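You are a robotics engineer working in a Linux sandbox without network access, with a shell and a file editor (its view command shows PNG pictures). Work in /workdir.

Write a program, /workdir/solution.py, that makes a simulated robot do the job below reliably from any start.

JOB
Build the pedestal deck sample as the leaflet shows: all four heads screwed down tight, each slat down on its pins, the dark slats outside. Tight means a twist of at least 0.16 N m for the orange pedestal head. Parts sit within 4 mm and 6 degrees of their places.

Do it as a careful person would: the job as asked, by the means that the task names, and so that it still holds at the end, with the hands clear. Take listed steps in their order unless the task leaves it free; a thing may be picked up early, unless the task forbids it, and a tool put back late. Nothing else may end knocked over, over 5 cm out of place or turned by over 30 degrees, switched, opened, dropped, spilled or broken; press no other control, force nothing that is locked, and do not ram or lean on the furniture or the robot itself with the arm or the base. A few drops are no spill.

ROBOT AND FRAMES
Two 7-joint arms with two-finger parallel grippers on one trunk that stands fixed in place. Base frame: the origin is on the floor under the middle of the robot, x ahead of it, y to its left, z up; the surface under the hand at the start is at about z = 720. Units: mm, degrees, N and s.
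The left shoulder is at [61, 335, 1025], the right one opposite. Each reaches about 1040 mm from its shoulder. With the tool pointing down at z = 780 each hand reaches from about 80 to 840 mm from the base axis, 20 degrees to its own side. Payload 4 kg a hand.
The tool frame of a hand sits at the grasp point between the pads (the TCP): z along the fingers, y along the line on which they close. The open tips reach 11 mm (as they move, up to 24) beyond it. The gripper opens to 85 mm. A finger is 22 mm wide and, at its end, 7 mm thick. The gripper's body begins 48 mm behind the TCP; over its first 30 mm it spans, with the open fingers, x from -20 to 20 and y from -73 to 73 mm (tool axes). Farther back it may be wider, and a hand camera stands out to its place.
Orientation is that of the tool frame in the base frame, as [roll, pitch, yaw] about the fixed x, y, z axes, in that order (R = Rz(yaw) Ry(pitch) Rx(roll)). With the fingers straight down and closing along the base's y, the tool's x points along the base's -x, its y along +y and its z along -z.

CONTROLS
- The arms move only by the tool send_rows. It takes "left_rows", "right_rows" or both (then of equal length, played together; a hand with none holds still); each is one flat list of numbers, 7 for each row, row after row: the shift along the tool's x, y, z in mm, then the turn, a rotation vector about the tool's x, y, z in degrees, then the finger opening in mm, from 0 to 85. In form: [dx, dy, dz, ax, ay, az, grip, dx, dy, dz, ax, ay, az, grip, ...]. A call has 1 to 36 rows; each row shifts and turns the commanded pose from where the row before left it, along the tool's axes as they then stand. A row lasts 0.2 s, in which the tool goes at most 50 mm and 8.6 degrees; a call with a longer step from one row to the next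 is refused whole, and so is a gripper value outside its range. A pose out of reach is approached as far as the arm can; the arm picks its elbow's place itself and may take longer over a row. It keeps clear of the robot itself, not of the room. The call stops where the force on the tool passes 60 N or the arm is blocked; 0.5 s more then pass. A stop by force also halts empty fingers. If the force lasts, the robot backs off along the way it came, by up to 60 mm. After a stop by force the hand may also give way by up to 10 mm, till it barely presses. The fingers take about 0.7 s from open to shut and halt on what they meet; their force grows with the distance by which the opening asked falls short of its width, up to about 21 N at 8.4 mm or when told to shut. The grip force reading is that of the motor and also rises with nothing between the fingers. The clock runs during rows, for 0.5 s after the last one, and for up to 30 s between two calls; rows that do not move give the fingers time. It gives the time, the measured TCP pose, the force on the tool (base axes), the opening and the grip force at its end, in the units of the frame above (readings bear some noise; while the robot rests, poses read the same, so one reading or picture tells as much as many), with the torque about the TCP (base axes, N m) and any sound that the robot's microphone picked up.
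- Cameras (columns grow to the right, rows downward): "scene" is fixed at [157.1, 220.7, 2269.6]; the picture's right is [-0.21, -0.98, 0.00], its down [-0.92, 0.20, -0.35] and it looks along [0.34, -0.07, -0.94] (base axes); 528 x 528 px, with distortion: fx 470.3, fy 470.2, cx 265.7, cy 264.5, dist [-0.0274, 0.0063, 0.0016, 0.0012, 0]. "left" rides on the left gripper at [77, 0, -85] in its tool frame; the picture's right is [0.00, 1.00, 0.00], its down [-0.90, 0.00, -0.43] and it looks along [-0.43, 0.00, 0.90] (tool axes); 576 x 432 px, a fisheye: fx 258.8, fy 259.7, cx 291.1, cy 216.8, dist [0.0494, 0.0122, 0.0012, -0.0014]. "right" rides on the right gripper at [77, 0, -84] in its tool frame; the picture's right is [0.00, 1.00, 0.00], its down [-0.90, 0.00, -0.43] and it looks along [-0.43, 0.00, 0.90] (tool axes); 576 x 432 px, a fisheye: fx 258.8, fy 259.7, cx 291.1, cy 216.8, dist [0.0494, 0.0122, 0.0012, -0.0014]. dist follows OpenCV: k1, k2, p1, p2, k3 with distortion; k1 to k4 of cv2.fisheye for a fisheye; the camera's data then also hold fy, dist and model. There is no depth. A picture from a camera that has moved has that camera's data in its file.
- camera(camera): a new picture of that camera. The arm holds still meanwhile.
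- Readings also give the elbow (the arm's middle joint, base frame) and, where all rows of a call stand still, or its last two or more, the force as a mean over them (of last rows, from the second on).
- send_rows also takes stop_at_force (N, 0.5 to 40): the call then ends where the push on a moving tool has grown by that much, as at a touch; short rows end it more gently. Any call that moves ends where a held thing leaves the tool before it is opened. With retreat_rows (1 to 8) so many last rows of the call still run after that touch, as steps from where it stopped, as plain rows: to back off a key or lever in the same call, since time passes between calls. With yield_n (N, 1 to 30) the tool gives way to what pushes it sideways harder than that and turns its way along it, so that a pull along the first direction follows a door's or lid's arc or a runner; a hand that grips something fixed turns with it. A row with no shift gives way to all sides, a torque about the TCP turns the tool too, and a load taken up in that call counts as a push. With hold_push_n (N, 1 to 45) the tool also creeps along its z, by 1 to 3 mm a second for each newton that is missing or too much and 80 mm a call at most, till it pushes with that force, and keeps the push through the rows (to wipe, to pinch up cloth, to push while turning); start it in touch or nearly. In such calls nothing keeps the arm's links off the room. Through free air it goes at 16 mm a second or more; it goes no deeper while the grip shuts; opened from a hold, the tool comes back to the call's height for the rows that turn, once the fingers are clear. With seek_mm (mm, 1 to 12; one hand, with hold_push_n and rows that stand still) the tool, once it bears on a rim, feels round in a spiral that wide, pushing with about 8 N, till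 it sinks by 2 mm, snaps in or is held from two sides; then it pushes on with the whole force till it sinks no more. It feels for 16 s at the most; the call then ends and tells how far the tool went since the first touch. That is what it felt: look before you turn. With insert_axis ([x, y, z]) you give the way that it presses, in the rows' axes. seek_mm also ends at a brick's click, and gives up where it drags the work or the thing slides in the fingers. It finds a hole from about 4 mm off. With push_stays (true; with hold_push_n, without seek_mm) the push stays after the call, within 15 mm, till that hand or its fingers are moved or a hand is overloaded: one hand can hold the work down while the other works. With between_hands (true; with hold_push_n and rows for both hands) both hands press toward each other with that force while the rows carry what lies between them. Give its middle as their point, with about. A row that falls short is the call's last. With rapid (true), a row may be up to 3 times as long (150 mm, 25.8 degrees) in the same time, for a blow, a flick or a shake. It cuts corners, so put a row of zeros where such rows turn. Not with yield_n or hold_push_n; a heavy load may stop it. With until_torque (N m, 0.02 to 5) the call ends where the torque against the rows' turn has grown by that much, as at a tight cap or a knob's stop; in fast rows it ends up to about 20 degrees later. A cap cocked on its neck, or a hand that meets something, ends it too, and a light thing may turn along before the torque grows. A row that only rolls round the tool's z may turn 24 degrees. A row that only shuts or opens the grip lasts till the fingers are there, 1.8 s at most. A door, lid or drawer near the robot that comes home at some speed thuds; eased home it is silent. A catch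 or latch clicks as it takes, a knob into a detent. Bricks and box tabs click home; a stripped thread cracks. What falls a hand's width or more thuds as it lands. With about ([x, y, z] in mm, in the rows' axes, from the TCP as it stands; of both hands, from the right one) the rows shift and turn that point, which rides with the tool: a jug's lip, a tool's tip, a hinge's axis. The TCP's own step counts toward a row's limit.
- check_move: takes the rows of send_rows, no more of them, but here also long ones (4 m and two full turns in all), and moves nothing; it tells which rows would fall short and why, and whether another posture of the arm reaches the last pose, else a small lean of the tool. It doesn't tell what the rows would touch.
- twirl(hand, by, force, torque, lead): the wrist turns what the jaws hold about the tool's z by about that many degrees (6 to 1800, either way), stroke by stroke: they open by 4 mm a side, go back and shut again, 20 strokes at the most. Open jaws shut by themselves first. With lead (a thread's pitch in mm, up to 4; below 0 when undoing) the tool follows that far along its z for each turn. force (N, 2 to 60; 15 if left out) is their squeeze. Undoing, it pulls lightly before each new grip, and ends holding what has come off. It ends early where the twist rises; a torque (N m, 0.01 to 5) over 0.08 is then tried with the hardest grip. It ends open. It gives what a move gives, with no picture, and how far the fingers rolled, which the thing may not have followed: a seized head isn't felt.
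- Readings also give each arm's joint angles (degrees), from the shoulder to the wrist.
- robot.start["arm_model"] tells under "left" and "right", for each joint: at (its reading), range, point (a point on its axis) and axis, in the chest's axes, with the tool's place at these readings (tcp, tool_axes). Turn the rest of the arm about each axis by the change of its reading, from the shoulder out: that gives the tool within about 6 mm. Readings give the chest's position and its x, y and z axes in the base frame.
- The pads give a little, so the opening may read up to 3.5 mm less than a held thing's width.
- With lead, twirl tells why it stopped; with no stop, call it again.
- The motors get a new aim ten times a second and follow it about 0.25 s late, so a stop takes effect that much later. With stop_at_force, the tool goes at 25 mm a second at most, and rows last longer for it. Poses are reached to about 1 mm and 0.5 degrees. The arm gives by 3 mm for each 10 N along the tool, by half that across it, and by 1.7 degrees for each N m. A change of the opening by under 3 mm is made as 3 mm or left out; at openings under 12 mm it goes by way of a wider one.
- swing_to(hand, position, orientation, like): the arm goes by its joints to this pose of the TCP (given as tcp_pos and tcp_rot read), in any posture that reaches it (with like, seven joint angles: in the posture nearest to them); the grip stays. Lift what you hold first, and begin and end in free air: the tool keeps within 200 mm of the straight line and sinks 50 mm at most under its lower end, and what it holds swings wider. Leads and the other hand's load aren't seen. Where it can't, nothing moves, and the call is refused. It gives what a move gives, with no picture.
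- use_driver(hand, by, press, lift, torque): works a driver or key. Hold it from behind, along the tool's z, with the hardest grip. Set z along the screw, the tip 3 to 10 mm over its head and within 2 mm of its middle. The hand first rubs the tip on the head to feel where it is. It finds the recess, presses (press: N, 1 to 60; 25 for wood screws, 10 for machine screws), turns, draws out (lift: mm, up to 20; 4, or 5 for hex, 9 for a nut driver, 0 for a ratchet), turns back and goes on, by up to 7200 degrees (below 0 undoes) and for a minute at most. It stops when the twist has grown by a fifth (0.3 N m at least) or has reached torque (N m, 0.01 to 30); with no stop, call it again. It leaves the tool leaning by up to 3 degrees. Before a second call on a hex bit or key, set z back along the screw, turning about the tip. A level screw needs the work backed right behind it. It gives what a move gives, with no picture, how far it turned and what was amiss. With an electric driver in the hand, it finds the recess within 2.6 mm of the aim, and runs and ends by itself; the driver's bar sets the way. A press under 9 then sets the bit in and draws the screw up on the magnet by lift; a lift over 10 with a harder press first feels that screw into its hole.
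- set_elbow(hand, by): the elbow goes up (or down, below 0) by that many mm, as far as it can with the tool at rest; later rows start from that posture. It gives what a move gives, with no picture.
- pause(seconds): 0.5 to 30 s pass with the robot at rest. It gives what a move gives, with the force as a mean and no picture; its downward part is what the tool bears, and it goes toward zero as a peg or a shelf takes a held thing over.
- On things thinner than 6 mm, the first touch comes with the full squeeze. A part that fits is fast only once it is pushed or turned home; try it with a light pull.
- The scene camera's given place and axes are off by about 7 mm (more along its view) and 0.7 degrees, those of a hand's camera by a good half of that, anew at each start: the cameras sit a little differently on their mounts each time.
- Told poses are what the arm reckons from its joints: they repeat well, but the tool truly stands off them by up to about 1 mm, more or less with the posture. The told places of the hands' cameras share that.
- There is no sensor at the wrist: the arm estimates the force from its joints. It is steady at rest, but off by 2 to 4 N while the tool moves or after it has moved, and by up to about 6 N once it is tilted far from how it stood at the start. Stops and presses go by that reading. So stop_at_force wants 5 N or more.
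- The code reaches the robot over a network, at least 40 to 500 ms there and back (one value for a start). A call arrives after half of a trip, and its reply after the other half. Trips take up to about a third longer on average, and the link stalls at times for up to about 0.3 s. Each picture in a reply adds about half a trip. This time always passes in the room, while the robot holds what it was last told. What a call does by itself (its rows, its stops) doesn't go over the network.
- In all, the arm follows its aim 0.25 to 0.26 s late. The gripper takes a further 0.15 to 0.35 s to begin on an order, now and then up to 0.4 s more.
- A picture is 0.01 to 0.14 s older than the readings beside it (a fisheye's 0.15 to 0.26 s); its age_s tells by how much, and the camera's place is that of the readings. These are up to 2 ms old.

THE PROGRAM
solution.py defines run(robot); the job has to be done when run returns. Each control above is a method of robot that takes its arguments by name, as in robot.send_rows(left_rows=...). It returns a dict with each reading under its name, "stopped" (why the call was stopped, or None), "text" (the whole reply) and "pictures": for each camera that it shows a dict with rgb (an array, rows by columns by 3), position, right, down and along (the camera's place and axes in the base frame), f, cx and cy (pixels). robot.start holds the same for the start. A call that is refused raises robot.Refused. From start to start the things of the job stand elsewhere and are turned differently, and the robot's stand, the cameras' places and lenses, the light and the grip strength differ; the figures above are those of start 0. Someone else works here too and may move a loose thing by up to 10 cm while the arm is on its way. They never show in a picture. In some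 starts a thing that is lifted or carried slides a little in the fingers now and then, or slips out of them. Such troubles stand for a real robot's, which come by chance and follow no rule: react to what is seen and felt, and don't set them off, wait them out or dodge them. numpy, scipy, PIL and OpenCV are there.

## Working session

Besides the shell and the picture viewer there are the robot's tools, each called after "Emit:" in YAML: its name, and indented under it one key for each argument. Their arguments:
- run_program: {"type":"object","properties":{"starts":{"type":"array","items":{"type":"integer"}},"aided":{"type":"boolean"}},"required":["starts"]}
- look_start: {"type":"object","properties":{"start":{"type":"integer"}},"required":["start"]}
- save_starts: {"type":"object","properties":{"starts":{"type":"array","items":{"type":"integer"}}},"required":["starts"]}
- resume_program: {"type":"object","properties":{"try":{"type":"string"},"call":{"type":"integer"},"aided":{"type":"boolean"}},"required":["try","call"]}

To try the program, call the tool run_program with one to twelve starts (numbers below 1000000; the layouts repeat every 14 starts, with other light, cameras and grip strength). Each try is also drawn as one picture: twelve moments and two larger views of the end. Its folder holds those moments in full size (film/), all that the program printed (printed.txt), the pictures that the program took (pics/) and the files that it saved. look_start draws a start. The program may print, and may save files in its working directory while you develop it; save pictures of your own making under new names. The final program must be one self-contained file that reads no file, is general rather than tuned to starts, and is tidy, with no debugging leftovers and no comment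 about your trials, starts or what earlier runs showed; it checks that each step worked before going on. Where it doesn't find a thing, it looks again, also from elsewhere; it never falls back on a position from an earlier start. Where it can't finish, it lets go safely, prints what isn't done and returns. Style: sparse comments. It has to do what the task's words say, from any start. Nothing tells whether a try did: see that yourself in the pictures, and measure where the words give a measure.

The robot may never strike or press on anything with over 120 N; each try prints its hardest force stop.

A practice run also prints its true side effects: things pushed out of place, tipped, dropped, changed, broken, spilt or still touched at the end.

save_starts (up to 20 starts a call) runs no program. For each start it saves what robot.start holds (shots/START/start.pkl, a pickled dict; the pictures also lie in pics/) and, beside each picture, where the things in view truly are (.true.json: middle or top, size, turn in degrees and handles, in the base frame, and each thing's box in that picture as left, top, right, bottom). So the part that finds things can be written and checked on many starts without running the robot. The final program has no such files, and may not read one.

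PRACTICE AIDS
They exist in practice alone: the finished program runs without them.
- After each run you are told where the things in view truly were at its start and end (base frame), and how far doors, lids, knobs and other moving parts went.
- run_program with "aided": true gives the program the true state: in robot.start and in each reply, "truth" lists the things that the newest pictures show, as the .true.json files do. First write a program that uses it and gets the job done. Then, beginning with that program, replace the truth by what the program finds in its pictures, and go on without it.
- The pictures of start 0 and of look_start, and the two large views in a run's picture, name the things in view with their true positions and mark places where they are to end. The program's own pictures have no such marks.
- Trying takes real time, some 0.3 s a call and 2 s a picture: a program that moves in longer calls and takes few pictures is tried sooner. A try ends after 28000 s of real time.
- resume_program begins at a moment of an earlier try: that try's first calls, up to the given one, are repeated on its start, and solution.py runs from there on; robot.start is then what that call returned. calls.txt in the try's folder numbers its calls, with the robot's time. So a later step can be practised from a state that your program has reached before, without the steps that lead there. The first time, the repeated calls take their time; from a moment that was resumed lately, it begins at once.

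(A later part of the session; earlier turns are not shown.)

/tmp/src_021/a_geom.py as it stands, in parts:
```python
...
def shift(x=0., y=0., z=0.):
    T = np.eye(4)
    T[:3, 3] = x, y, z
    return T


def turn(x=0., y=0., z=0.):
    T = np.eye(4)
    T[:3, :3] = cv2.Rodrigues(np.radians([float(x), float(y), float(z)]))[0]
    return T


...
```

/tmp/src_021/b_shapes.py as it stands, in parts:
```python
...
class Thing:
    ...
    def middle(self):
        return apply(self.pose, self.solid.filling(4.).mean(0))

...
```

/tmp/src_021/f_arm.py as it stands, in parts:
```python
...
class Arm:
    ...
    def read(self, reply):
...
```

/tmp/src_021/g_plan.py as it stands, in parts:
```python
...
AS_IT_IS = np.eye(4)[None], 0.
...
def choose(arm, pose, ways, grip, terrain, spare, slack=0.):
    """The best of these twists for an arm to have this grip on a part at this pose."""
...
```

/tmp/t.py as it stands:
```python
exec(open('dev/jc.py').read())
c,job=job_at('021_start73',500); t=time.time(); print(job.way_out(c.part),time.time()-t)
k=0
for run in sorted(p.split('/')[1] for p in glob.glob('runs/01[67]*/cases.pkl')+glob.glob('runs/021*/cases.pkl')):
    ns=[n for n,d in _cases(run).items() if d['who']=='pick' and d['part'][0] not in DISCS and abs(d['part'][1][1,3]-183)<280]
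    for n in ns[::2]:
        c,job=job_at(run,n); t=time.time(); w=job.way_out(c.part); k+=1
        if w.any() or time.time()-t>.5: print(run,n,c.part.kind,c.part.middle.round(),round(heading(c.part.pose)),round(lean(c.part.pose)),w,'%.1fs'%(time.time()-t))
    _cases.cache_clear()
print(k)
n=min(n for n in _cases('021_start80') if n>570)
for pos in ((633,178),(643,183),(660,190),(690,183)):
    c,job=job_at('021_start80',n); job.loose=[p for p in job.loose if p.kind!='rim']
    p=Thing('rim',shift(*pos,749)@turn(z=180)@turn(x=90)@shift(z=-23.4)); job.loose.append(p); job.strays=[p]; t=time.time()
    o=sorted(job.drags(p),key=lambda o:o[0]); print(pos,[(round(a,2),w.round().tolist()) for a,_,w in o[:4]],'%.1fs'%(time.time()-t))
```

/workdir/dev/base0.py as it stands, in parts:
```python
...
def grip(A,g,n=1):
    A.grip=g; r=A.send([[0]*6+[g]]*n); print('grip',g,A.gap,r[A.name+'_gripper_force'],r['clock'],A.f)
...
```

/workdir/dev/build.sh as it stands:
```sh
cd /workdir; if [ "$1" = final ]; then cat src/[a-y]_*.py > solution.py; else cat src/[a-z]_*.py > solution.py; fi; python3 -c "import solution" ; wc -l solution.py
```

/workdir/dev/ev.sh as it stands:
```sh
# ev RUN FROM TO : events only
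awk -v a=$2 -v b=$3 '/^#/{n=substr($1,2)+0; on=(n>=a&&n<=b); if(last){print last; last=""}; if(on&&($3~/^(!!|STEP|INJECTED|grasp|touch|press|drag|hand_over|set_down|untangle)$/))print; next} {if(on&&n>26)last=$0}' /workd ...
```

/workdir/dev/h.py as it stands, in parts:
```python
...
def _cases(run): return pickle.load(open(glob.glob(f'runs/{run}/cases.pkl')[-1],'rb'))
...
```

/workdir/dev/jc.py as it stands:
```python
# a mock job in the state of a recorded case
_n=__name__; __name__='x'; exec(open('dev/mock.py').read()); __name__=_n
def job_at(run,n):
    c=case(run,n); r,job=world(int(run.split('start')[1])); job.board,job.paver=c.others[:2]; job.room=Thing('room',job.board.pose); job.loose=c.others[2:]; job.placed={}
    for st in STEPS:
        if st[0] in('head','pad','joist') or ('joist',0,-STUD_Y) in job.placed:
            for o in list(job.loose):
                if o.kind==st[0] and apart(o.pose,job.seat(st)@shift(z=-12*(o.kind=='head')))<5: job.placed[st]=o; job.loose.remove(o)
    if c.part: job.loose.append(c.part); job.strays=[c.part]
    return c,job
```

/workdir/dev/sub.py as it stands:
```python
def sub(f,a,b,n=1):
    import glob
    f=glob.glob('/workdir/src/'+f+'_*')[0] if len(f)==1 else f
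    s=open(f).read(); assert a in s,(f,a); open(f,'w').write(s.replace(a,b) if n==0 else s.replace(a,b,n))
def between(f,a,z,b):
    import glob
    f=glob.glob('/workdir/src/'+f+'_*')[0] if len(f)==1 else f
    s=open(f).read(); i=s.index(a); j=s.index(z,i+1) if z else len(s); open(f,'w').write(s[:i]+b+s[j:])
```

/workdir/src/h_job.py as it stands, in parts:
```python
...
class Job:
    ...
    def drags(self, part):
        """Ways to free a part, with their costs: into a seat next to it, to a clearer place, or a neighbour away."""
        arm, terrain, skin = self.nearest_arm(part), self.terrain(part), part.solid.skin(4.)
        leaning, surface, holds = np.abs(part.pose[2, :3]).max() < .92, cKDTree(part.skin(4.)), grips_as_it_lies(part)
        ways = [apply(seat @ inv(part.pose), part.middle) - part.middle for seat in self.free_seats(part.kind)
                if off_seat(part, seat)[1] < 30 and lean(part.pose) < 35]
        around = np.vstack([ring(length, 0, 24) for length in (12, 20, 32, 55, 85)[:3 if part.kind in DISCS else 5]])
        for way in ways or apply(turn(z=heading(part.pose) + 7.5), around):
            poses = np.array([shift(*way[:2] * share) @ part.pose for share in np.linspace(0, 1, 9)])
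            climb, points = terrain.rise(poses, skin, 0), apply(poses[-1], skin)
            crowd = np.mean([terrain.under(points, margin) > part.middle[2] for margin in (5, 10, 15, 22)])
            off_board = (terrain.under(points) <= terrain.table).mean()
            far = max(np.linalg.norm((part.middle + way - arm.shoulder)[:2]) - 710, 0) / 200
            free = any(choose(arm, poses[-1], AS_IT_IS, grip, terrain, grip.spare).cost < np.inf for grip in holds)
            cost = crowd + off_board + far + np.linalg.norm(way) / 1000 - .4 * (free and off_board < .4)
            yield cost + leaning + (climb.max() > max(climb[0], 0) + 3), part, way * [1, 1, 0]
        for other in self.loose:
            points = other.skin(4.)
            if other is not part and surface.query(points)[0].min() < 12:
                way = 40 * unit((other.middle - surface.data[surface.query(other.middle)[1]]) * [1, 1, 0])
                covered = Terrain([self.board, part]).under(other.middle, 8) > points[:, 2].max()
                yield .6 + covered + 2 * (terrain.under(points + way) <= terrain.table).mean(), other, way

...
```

```bash
cd /workdir; export OMP_NUM_THREADS=1 OPENBLAS_NUM_THREADS=1; cat > /tmp/e.py <<'EOF'
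exec(open('dev/sub.py').read())
sub('h','''            free = any(choose(arm, poses[-1], AS_IT_IS, grip, terrain, grip.spare).cost < np.inf for grip in holds)
            cost = crowd + off_board + far + np.linalg.norm(way) / 1000 - .4 * (free and off_board < .4)
''','''            free = sum(choose(arm, poses[-1], AS_IT_IS, grip, terrain, grip.spare).cost < np.inf for grip in holds)
            cost = crowd + off_board + far + np.linalg.norm(way) / 1000 - .6 * free / (free + 2) * (off_board < .4)
''')
EOF
python3 /tmp/e.py; sed -i '2,11d' /tmp/t.py; head -3 /tmp/t.py; python3 /tmp/t.py | sed 's/np.float64//g'; ls runs/021*/cases.pkl; for r in 71 83; do sh dev/ev.sh 021_start$r 27 2000 | awk '/STEP \(.joist/{f=1} /STEP \(.rim/{f=0} f' | grep -v "drag done\|lies awk\|left the fingers" | cut -c1-100; done
```

```text
exec(open('dev/jc.py').read())
for pos in ((633,178),(643,183),(660,190),(690,183)):
    c,job=job_at('021_start80',n); job.loose=[p for p in job.loose if p.kind!='rim']
runs/021_start73/cases.pkl
runs/021_start80/cases.pkl
runs/021_start82/cases.pkl
#361 STEP ('joist',0,85.0)
#366 grasp left True gap 30.0 of 30 tilt 15
#368 INJECTED joist [730. 71. 841.]
 joist at [727.4 16.8 745.2] yaw -0.4 lean 95.9 | err [0.4 -1.2 -0.8] yaw -16.4 tilt 90
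 joist at [714.2 28.2 744.9] yaw 179.8 lean 89.1 | err [0.2 0.2 -1.1] yaw 3.8 tilt 90
 joist at [707.8 28.3 745.6] yaw 0.4 lean 90.2 | err [-0.2 0.3 -0.4] yaw 3.4 tilt 90
 joist at [710.6 28.4 744.5] yaw -179.8 lean 89.7 | err [-0.4 0.4 -1.5] yaw 3.2 tilt 90
 joist at [722.2 26.9 744.2] yaw -179.7 lean 90.2 | err [0.2 -0.1 -1.8] yaw 4.3 tilt 90
 joist at [724.3 28.7 744.2] yaw 0.2 lean 89.8 | err [0.3 0.7 -1.8] yaw 4.2 tilt 90
 joist at [701.1 28.2 744.3] yaw -179.8 lean 89.3 | err [0.1 0.2 -1.7] yaw 3.2 tilt 90
 joist at [701.2 28.7 744.2] yaw -179.8 lean 89.9 | err [0.2 0.7 -1.8] yaw 3.2 tilt 90
 joist at [694.3 22.8 744.3] yaw -180.0 lean 90.3 | err [0.3 -0.2 -1.7] yaw 3.0 tilt 90
 joist at [699.1 29.2 744.6] yaw 0.2 lean 87.5 | err [0.1 1.2 -1.4] yaw 3.2 tilt 90
 joist at [710.7 25.6 744.8] yaw -179.8 lean 90.0 | err [-0.3 -0.4 -1.2] yaw 3.2 tilt 90
 joist at [745.7 -52.4 748.5] yaw -172.7 lean 0.3 | err [0.7 -0.4 -1.5] yaw 0.3 tilt 0
#512 grasp right True gap 28.1 of 28 tilt 20
#514 INJECTED joist [697. -27. 820.]
 joist at [702.1 -5.2 745.1] yaw -179.3 lean 89.9 | err [0.1 -0.2 -0.9] yaw 3.7 tilt 90
#525 grasp right True gap 30.0 of 30 tilt 0
#532 set_down done
#538 grasp left True gap 30.0 of 30 tilt 15
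#547 STEP ('joist',0,-85.0)
#553 grasp right True gap 28.1 of 28 tilt 0
#555 INJECTED joist [679. -91. 840.]
 joist at [678.6 -57.5 745.7] yaw -179.1 lean 92.2 | err [0.6 -0.5 -0.3] yaw -3.1 tilt 90
#566 grasp right True gap 28.1 of 28 tilt 1
#568 INJECTED joist [678. -86. 833.]
 joist at [675. -58.2 745.6] yaw 174.8 lean 89.8 | err [0. -0.2 -0.4] yaw -4.2 tilt 90
#579 grasp right True gap 28.1 of 28 tilt 1
#585 grasp left True gap 30.0 of 30 tilt 45
#587 hand_over done
#337 STEP ('joist',0,85.0)
#342 grasp left True gap 29.9 of 30 tilt 7
#344 INJECTED joist [698. 180. 842.]
 joist at [706.6 191.6 758.] yaw -175.8 lean 94.7 | err [0.6 1.6 -1.] yaw -61.8 tilt 90
#355 grasp left True gap 28.1 of 28 tilt 21
#357 INJECTED joist [685. 142. 847.]
 joist at [700.9 196.9 758.2] yaw -175.4 lean 91.5 | err [0.9 0.9 -0.8] yaw -69.4 tilt 90
#368 grasp left True gap 48.1 of 48 tilt 7
#375 set_down done
#380 grasp left True gap 28.1 of 28 tilt 1
#387 set_down done
#393 grasp right True gap 28.1 of 28 tilt 1
#400 set_down done
#405 grasp right True gap 28.1 of 28 tilt 1
#411 grasp left True gap 29.9 of 30 tilt 46
#413 hand_over done
#421 STEP ('joist',0,-85.0)
#426 grasp left True gap 29.9 of 30 tilt 7
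#428 INJECTED joist [683. -67. 839.]
 joist at [682.7 -66.1 748.4] yaw -0.8 lean 0.3 | err [0.7 0.9 -1.6] yaw 0.2 tilt 0
#439 grasp left True gap 29.9 of 30 tilt 8
#441 INJECTED joist [689. 98. 842.]
 joist at [688.4 204.8 762.4] yaw 179.7 lean 0.4 | err [0.4 0.8 -0.6] yaw -0.3 tilt 0
 joist at [678.4 202.3 762.1] yaw -0.3 lean 0.2 | err [-0.6 0.3 -0.9] yaw -0.3 tilt 0
 joist at [680. 202.6 762.] yaw -0.4 lean 0.5 | err [0. 0.6 -1.] yaw -0.4 tilt 0
 joist at [678.1 195.7 762.2] yaw 1.5 lean 0.2 | err [0.1 0.7 -0.8] yaw -0.5 tilt 0
 joist at [669.4 199. 762.2] yaw 1.4 lean 1.2 | err [0.4 1. -0.8] yaw -0.6 tilt 0
 joist at [663.2 193.1 762.4] yaw -178.6 lean 0.1 | err [0.2 0.1 -0.6] yaw 0.4 tilt 0
 joist at [675.3 194.6 761.8] yaw -178.5 lean 0.8 | err [0.3 0.6 -1.2] yaw -0.5 tilt 0
 joist at [680.1 189. 762.1] yaw 179.9 lean 0.0 | err [0.1 1. -0.9] yaw -0.1 tilt 0
#532 grasp left True gap 29.9 of 30 tilt 0Traceback (most recent call last):
  File "/tmp/t.py", line 3, in <module>
    c,job=job_at('021_start80',n); job.loose=[p for p in job.loose if p.kind!='rim']
                               ^
NameError: name 'n' is not defined. Did you mean: '_n'?
```

```bash
cd /workdir; export OMP_NUM_THREADS=1 OPENBLAS_NUM_THREADS=1; cat > /tmp/t.py <<'EOF'
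exec(open('dev/jc.py').read())
def show(job,p):
    job.loose=[q for q in job.loose if q.kind!=p.kind or np.linalg.norm(q.middle-p.middle)>40]+[p]; job.strays=[p]; t=time.time()
    o=sorted(job.drags(p),key=lambda o:o[0]); print(p.middle.round(),[(round(float(a),2),q is p,w.round().tolist()) for a,q,w in o[:4]],'%.1fs'%(time.time()-t))
n=min(n for n in _cases('021_start80') if n>570)
for pos in ((633,178),(643,183),(660,190),(690,183)):
    c,job=job_at('021_start80',n); show(job,Thing('rim',shift(*pos,749)@turn(z=180)@turn(x=90)@shift(z=-23.4)))
c,job=job_at('021_start80',n)
for st in [s for s in job.placed if s[0]=='rim' or s==('joist',0,-85)]: del job.placed[st]
show(job,Thing('joist',shift(688,203,743.3)))
del job.placed['joist',0,85]; job.loose.pop()
for roll in (90,-90): show(job,Thing('joist',shift(714,28,746)@turn(x=roll)@shift(z=-19)))
EOF
python3 /tmp/t.py; ls runs/021*/cases.pkl
```

```text
[633. 179. 749.] [(-0.39, True, [-85.0, 0.0, 0.0]), (-0.35, True, [-82.0, -22.0, 0.0]), (-0.34, True, [-55.0, 0.0, 0.0]), (-0.33, True, [-53.0, 14.0, 0.0])] 1.6s
[643. 184. 749.] [(-0.36, True, [-85.0, 0.0, 0.0]), (-0.36, True, [-82.0, -22.0, 0.0]), (-0.34, True, [-55.0, 0.0, 0.0]), (-0.27, True, [-31.0, -8.0, 0.0])] 1.1s
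[660. 191. 749.] [(-0.31, True, [-85.0, 0.0, 0.0]), (-0.31, True, [-82.0, -22.0, 0.0]), (-0.1, True, [-48.0, -27.0, 0.0]), (0.02, True, [-12.0, -3.0, 0.0])] 1.0s
[690. 184. 749.] [(-0.17, True, [-82.0, -22.0, 0.0]), (0.06, True, [-55.0, 0.0, 0.0]), (0.06, True, [-32.0, 0.0, 0.0]), (0.06, True, [-31.0, -8.0, 0.0])] 1.1s
[688. 203. 756.] [(-0.46, True, [-23.0, -23.0, 0.0]), (-0.46, True, [-16.0, -28.0, 0.0]), (-0.45, True, [-48.0, -27.0, 0.0]), (-0.45, True, [-0.0, -20.0, 0.0])] 1.4s
[714.  34. 746.] [(-0.48, True, [-39.0, -39.0, 0.0]), (-0.47, True, [-48.0, -27.0, 0.0]), (-0.46, True, [-28.0, -48.0, 0.0]), (-0.45, True, [-74.0, -42.0, 0.0])] 1.0s
[714.  22. 746.] [(-0.49, True, [-23.0, -23.0, 0.0]), (-0.48, True, [-48.0, -27.0, 0.0]), (-0.48, True, [-39.0, -39.0, 0.0]), (-0.46, True, [-82.0, -22.0, 0.0])] 1.1s
runs/021_start71/cases.pkl
runs/021_start73/cases.pkl
runs/021_start80/cases.pkl
runs/021_start82/cases.pkl
```

```bash
cd /workdir; export OMP_NUM_THREADS=1 OPENBLAS_NUM_THREADS=1; pkill -f rp.py; sed -i 's/(off_board < .4)/(off_board < .3)/' src/h_job.py
mkdir -p /tmp/oldw; cd /tmp/oldw; rm -f src dev runs shots; ln -s /tmp/src_021 src; for d in dev runs shots; do ln -s /workdir/$d $d; done
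(python3 dev/sb.py '021_*'; python3 dev/sb.py '017_*'; python3 dev/sb.py '016_*') > /tmp/sb_old.txt 2>&1 &
cd /workdir; (python3 dev/sb.py '021_*'; python3 dev/sb.py '017_*'; python3 dev/sb.py '016_*') > /tmp/sb_new.txt 2>&1 &
wait; wc -l /tmp/sb_*.txt
```

```text
Still running in the background as job /tmp/bash_jobs.1000/72634e635353 (pid 8325).
```

```bash
cd /workdir; wc -l /tmp/sb_*.txt; cat > dev/sbd.py <<'EOF'
import re,sys
def load(f):
    d={}
    for l in open(f):
        m=re.match(r'(\S+ \d+ \w+) true (.*) found (.*) (\d+)s$',l)
        if m: d[m[1]]=(m[2],m[3].replace('array','').replace(' ',''),int(m[4]),[float(x) for x in re.findall(r'\), ([\d.]+)\)',m[3])])
        else: print(f,l[:150])
    return d
a,b=load('/tmp/sb_old.txt'),load('/tmp/sb_new.txt'); ks=[k for k in a if k in b]
print(len(ks),sum(a[k][2] for k in ks),sum(b[k][2] for k in ks),max(b[k][2] for k in ks))
for k in ks:
    if len(a[k][3])!=len(b[k][3]) or abs(sum(a[k][3])-sum(b[k][3]))>.06: print(k,a[k][0],'\n   old',a[k][1],'\n   new',b[k][1])
EOF
python3 dev/sbd.py
```

```text
   52 /tmp/sb_new.txt
   61 /tmp/sb_old.txt
  113 total
52 835 990 39
start80 437 rim [([705.0, 494.0, 754.0], 30)] 
   old [(([270.3,142.9,-28.6,-80.4,40.9,30.]),0.57)][41] 
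   new [][]
```

```bash
cd /workdir; export OMP_NUM_THREADS=1 OPENBLAS_NUM_THREADS=1; kill -- -$(cat /tmp/bash_jobs.1000/72634e635353/pid) 2>/dev/null; python3 dev/sbd.py | tail -8; sh dev/build.sh; (NEW=1 python3 dev/rp.py 017_start65 2>&1 | tail -3 | cut -c1-200) & python3 dev/mock.py 0 1 12 | cut -c1-700; wait; sh dev/build.sh final; python3 -c "import ast;ast.parse(open('solution.py').read())"; python3 -m pyflakes solution.py 2>&1 | head; wc -l solution.py; tail -12 solution.py; awk 'length>120' solution.py; grep -n "open(\|pickle\|truth" solution.py
```

```text
52 835 990 39
start80 437 rim [([705.0, 494.0, 754.0], 30)] 
   old [(([270.3,142.9,-28.6,-80.4,40.9,30.]),0.57)][41] 
   new [][]
2028 solution.py
#464 t1172     r 2 to [ 300.1 -370.1 1015. ] err [ 0.2  0.3 -0.1] 0.2 gap 64.0 F [-1.9, -1.0, -0.9] j [ 33 120  68   2] t 0.04
The deck sample is built.
END clock 1171.7 cpu 32
0 Lhe15/0 Rhe0/0>(668,-143) Lhe15/0 Rhe7/0>(668,-143) Lhe15/0 Rhe14/0>(668,-143) Lhe15/0 Lpa0/1 Rpa0/1>(594,-143) Lpa7/3 Rpa0/1>(594,-143) Lpa0/1 Rpa4/3>(594,-143) Lpa0/1 Ljo0/0 Ljo8/0 Lri8/0 lean7 Lri7/0 Lwa8/0>(594,-107) Lsa0/0 Lsa0/0 Lwa0/0 lean1 Lwa0/0 | clock 1001 pics 89 reach 727 roll 100 cpu 19
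1 Lhe7/0 Lhe11/0 Lhe12/0 Lhe23/0 Rpa0/1>(644,-143) Lpa8/3 Rpa0/1>(644,-143) Lpa15/3 Rpa15/3>(644,-143) Lpa8/3 Rpa11/4>(644,-143) Lpa8/3 Ljo15/2 Ljo15/0 Lri15/0 lean15 Lri23/0 Lsa15/0 Lwa7/0>(700,616) Lsa0/0 Lwa0/0 lean10 Lwa8/0>(700,507) Lwa0/0 | clock 999 pics 86 reach 727 roll 112 cpu 18
12 Lhe0/0 Lhe8/0 Lhe23/0 Lhe22/0 Rpa0/1>(594,-143) Lpa0/1 Rpa0/1>(594,-143) Lpa7/3 Rpa7/2>(594,-143) Lpa0/1 Rpa21/1>(594,-143) Lpa0/1 Ljo8/0 Ljo25/0 Lri8/0 lean7 Lri7/0 Lwa7/0>(594,-107) Lsa0/0 Lsa0/0 Lwa0/0 lean1 Lwa0/0 | clock 950 pics 83 reach 727 roll 100 cpu 17
1912 solution.py
python3.13: No module named pyflakes
1912 solution.py
                if isinstance(trouble, Slipped):
                    self.lose(trouble.part)
        return False


def run(robot):
    job, todo = Job(robot), list(STEPS)
    if job.persist(job.survey, 3):
        while todo and job.persist(functools.partial(job.do, todo[0]), 16):
            todo.pop(0)
        job.persist(job.withdraw, 3)
    print('Not done: ' + ', '.join(kind for kind, _, _ in todo) if todo else 'The deck sample is built.')
```

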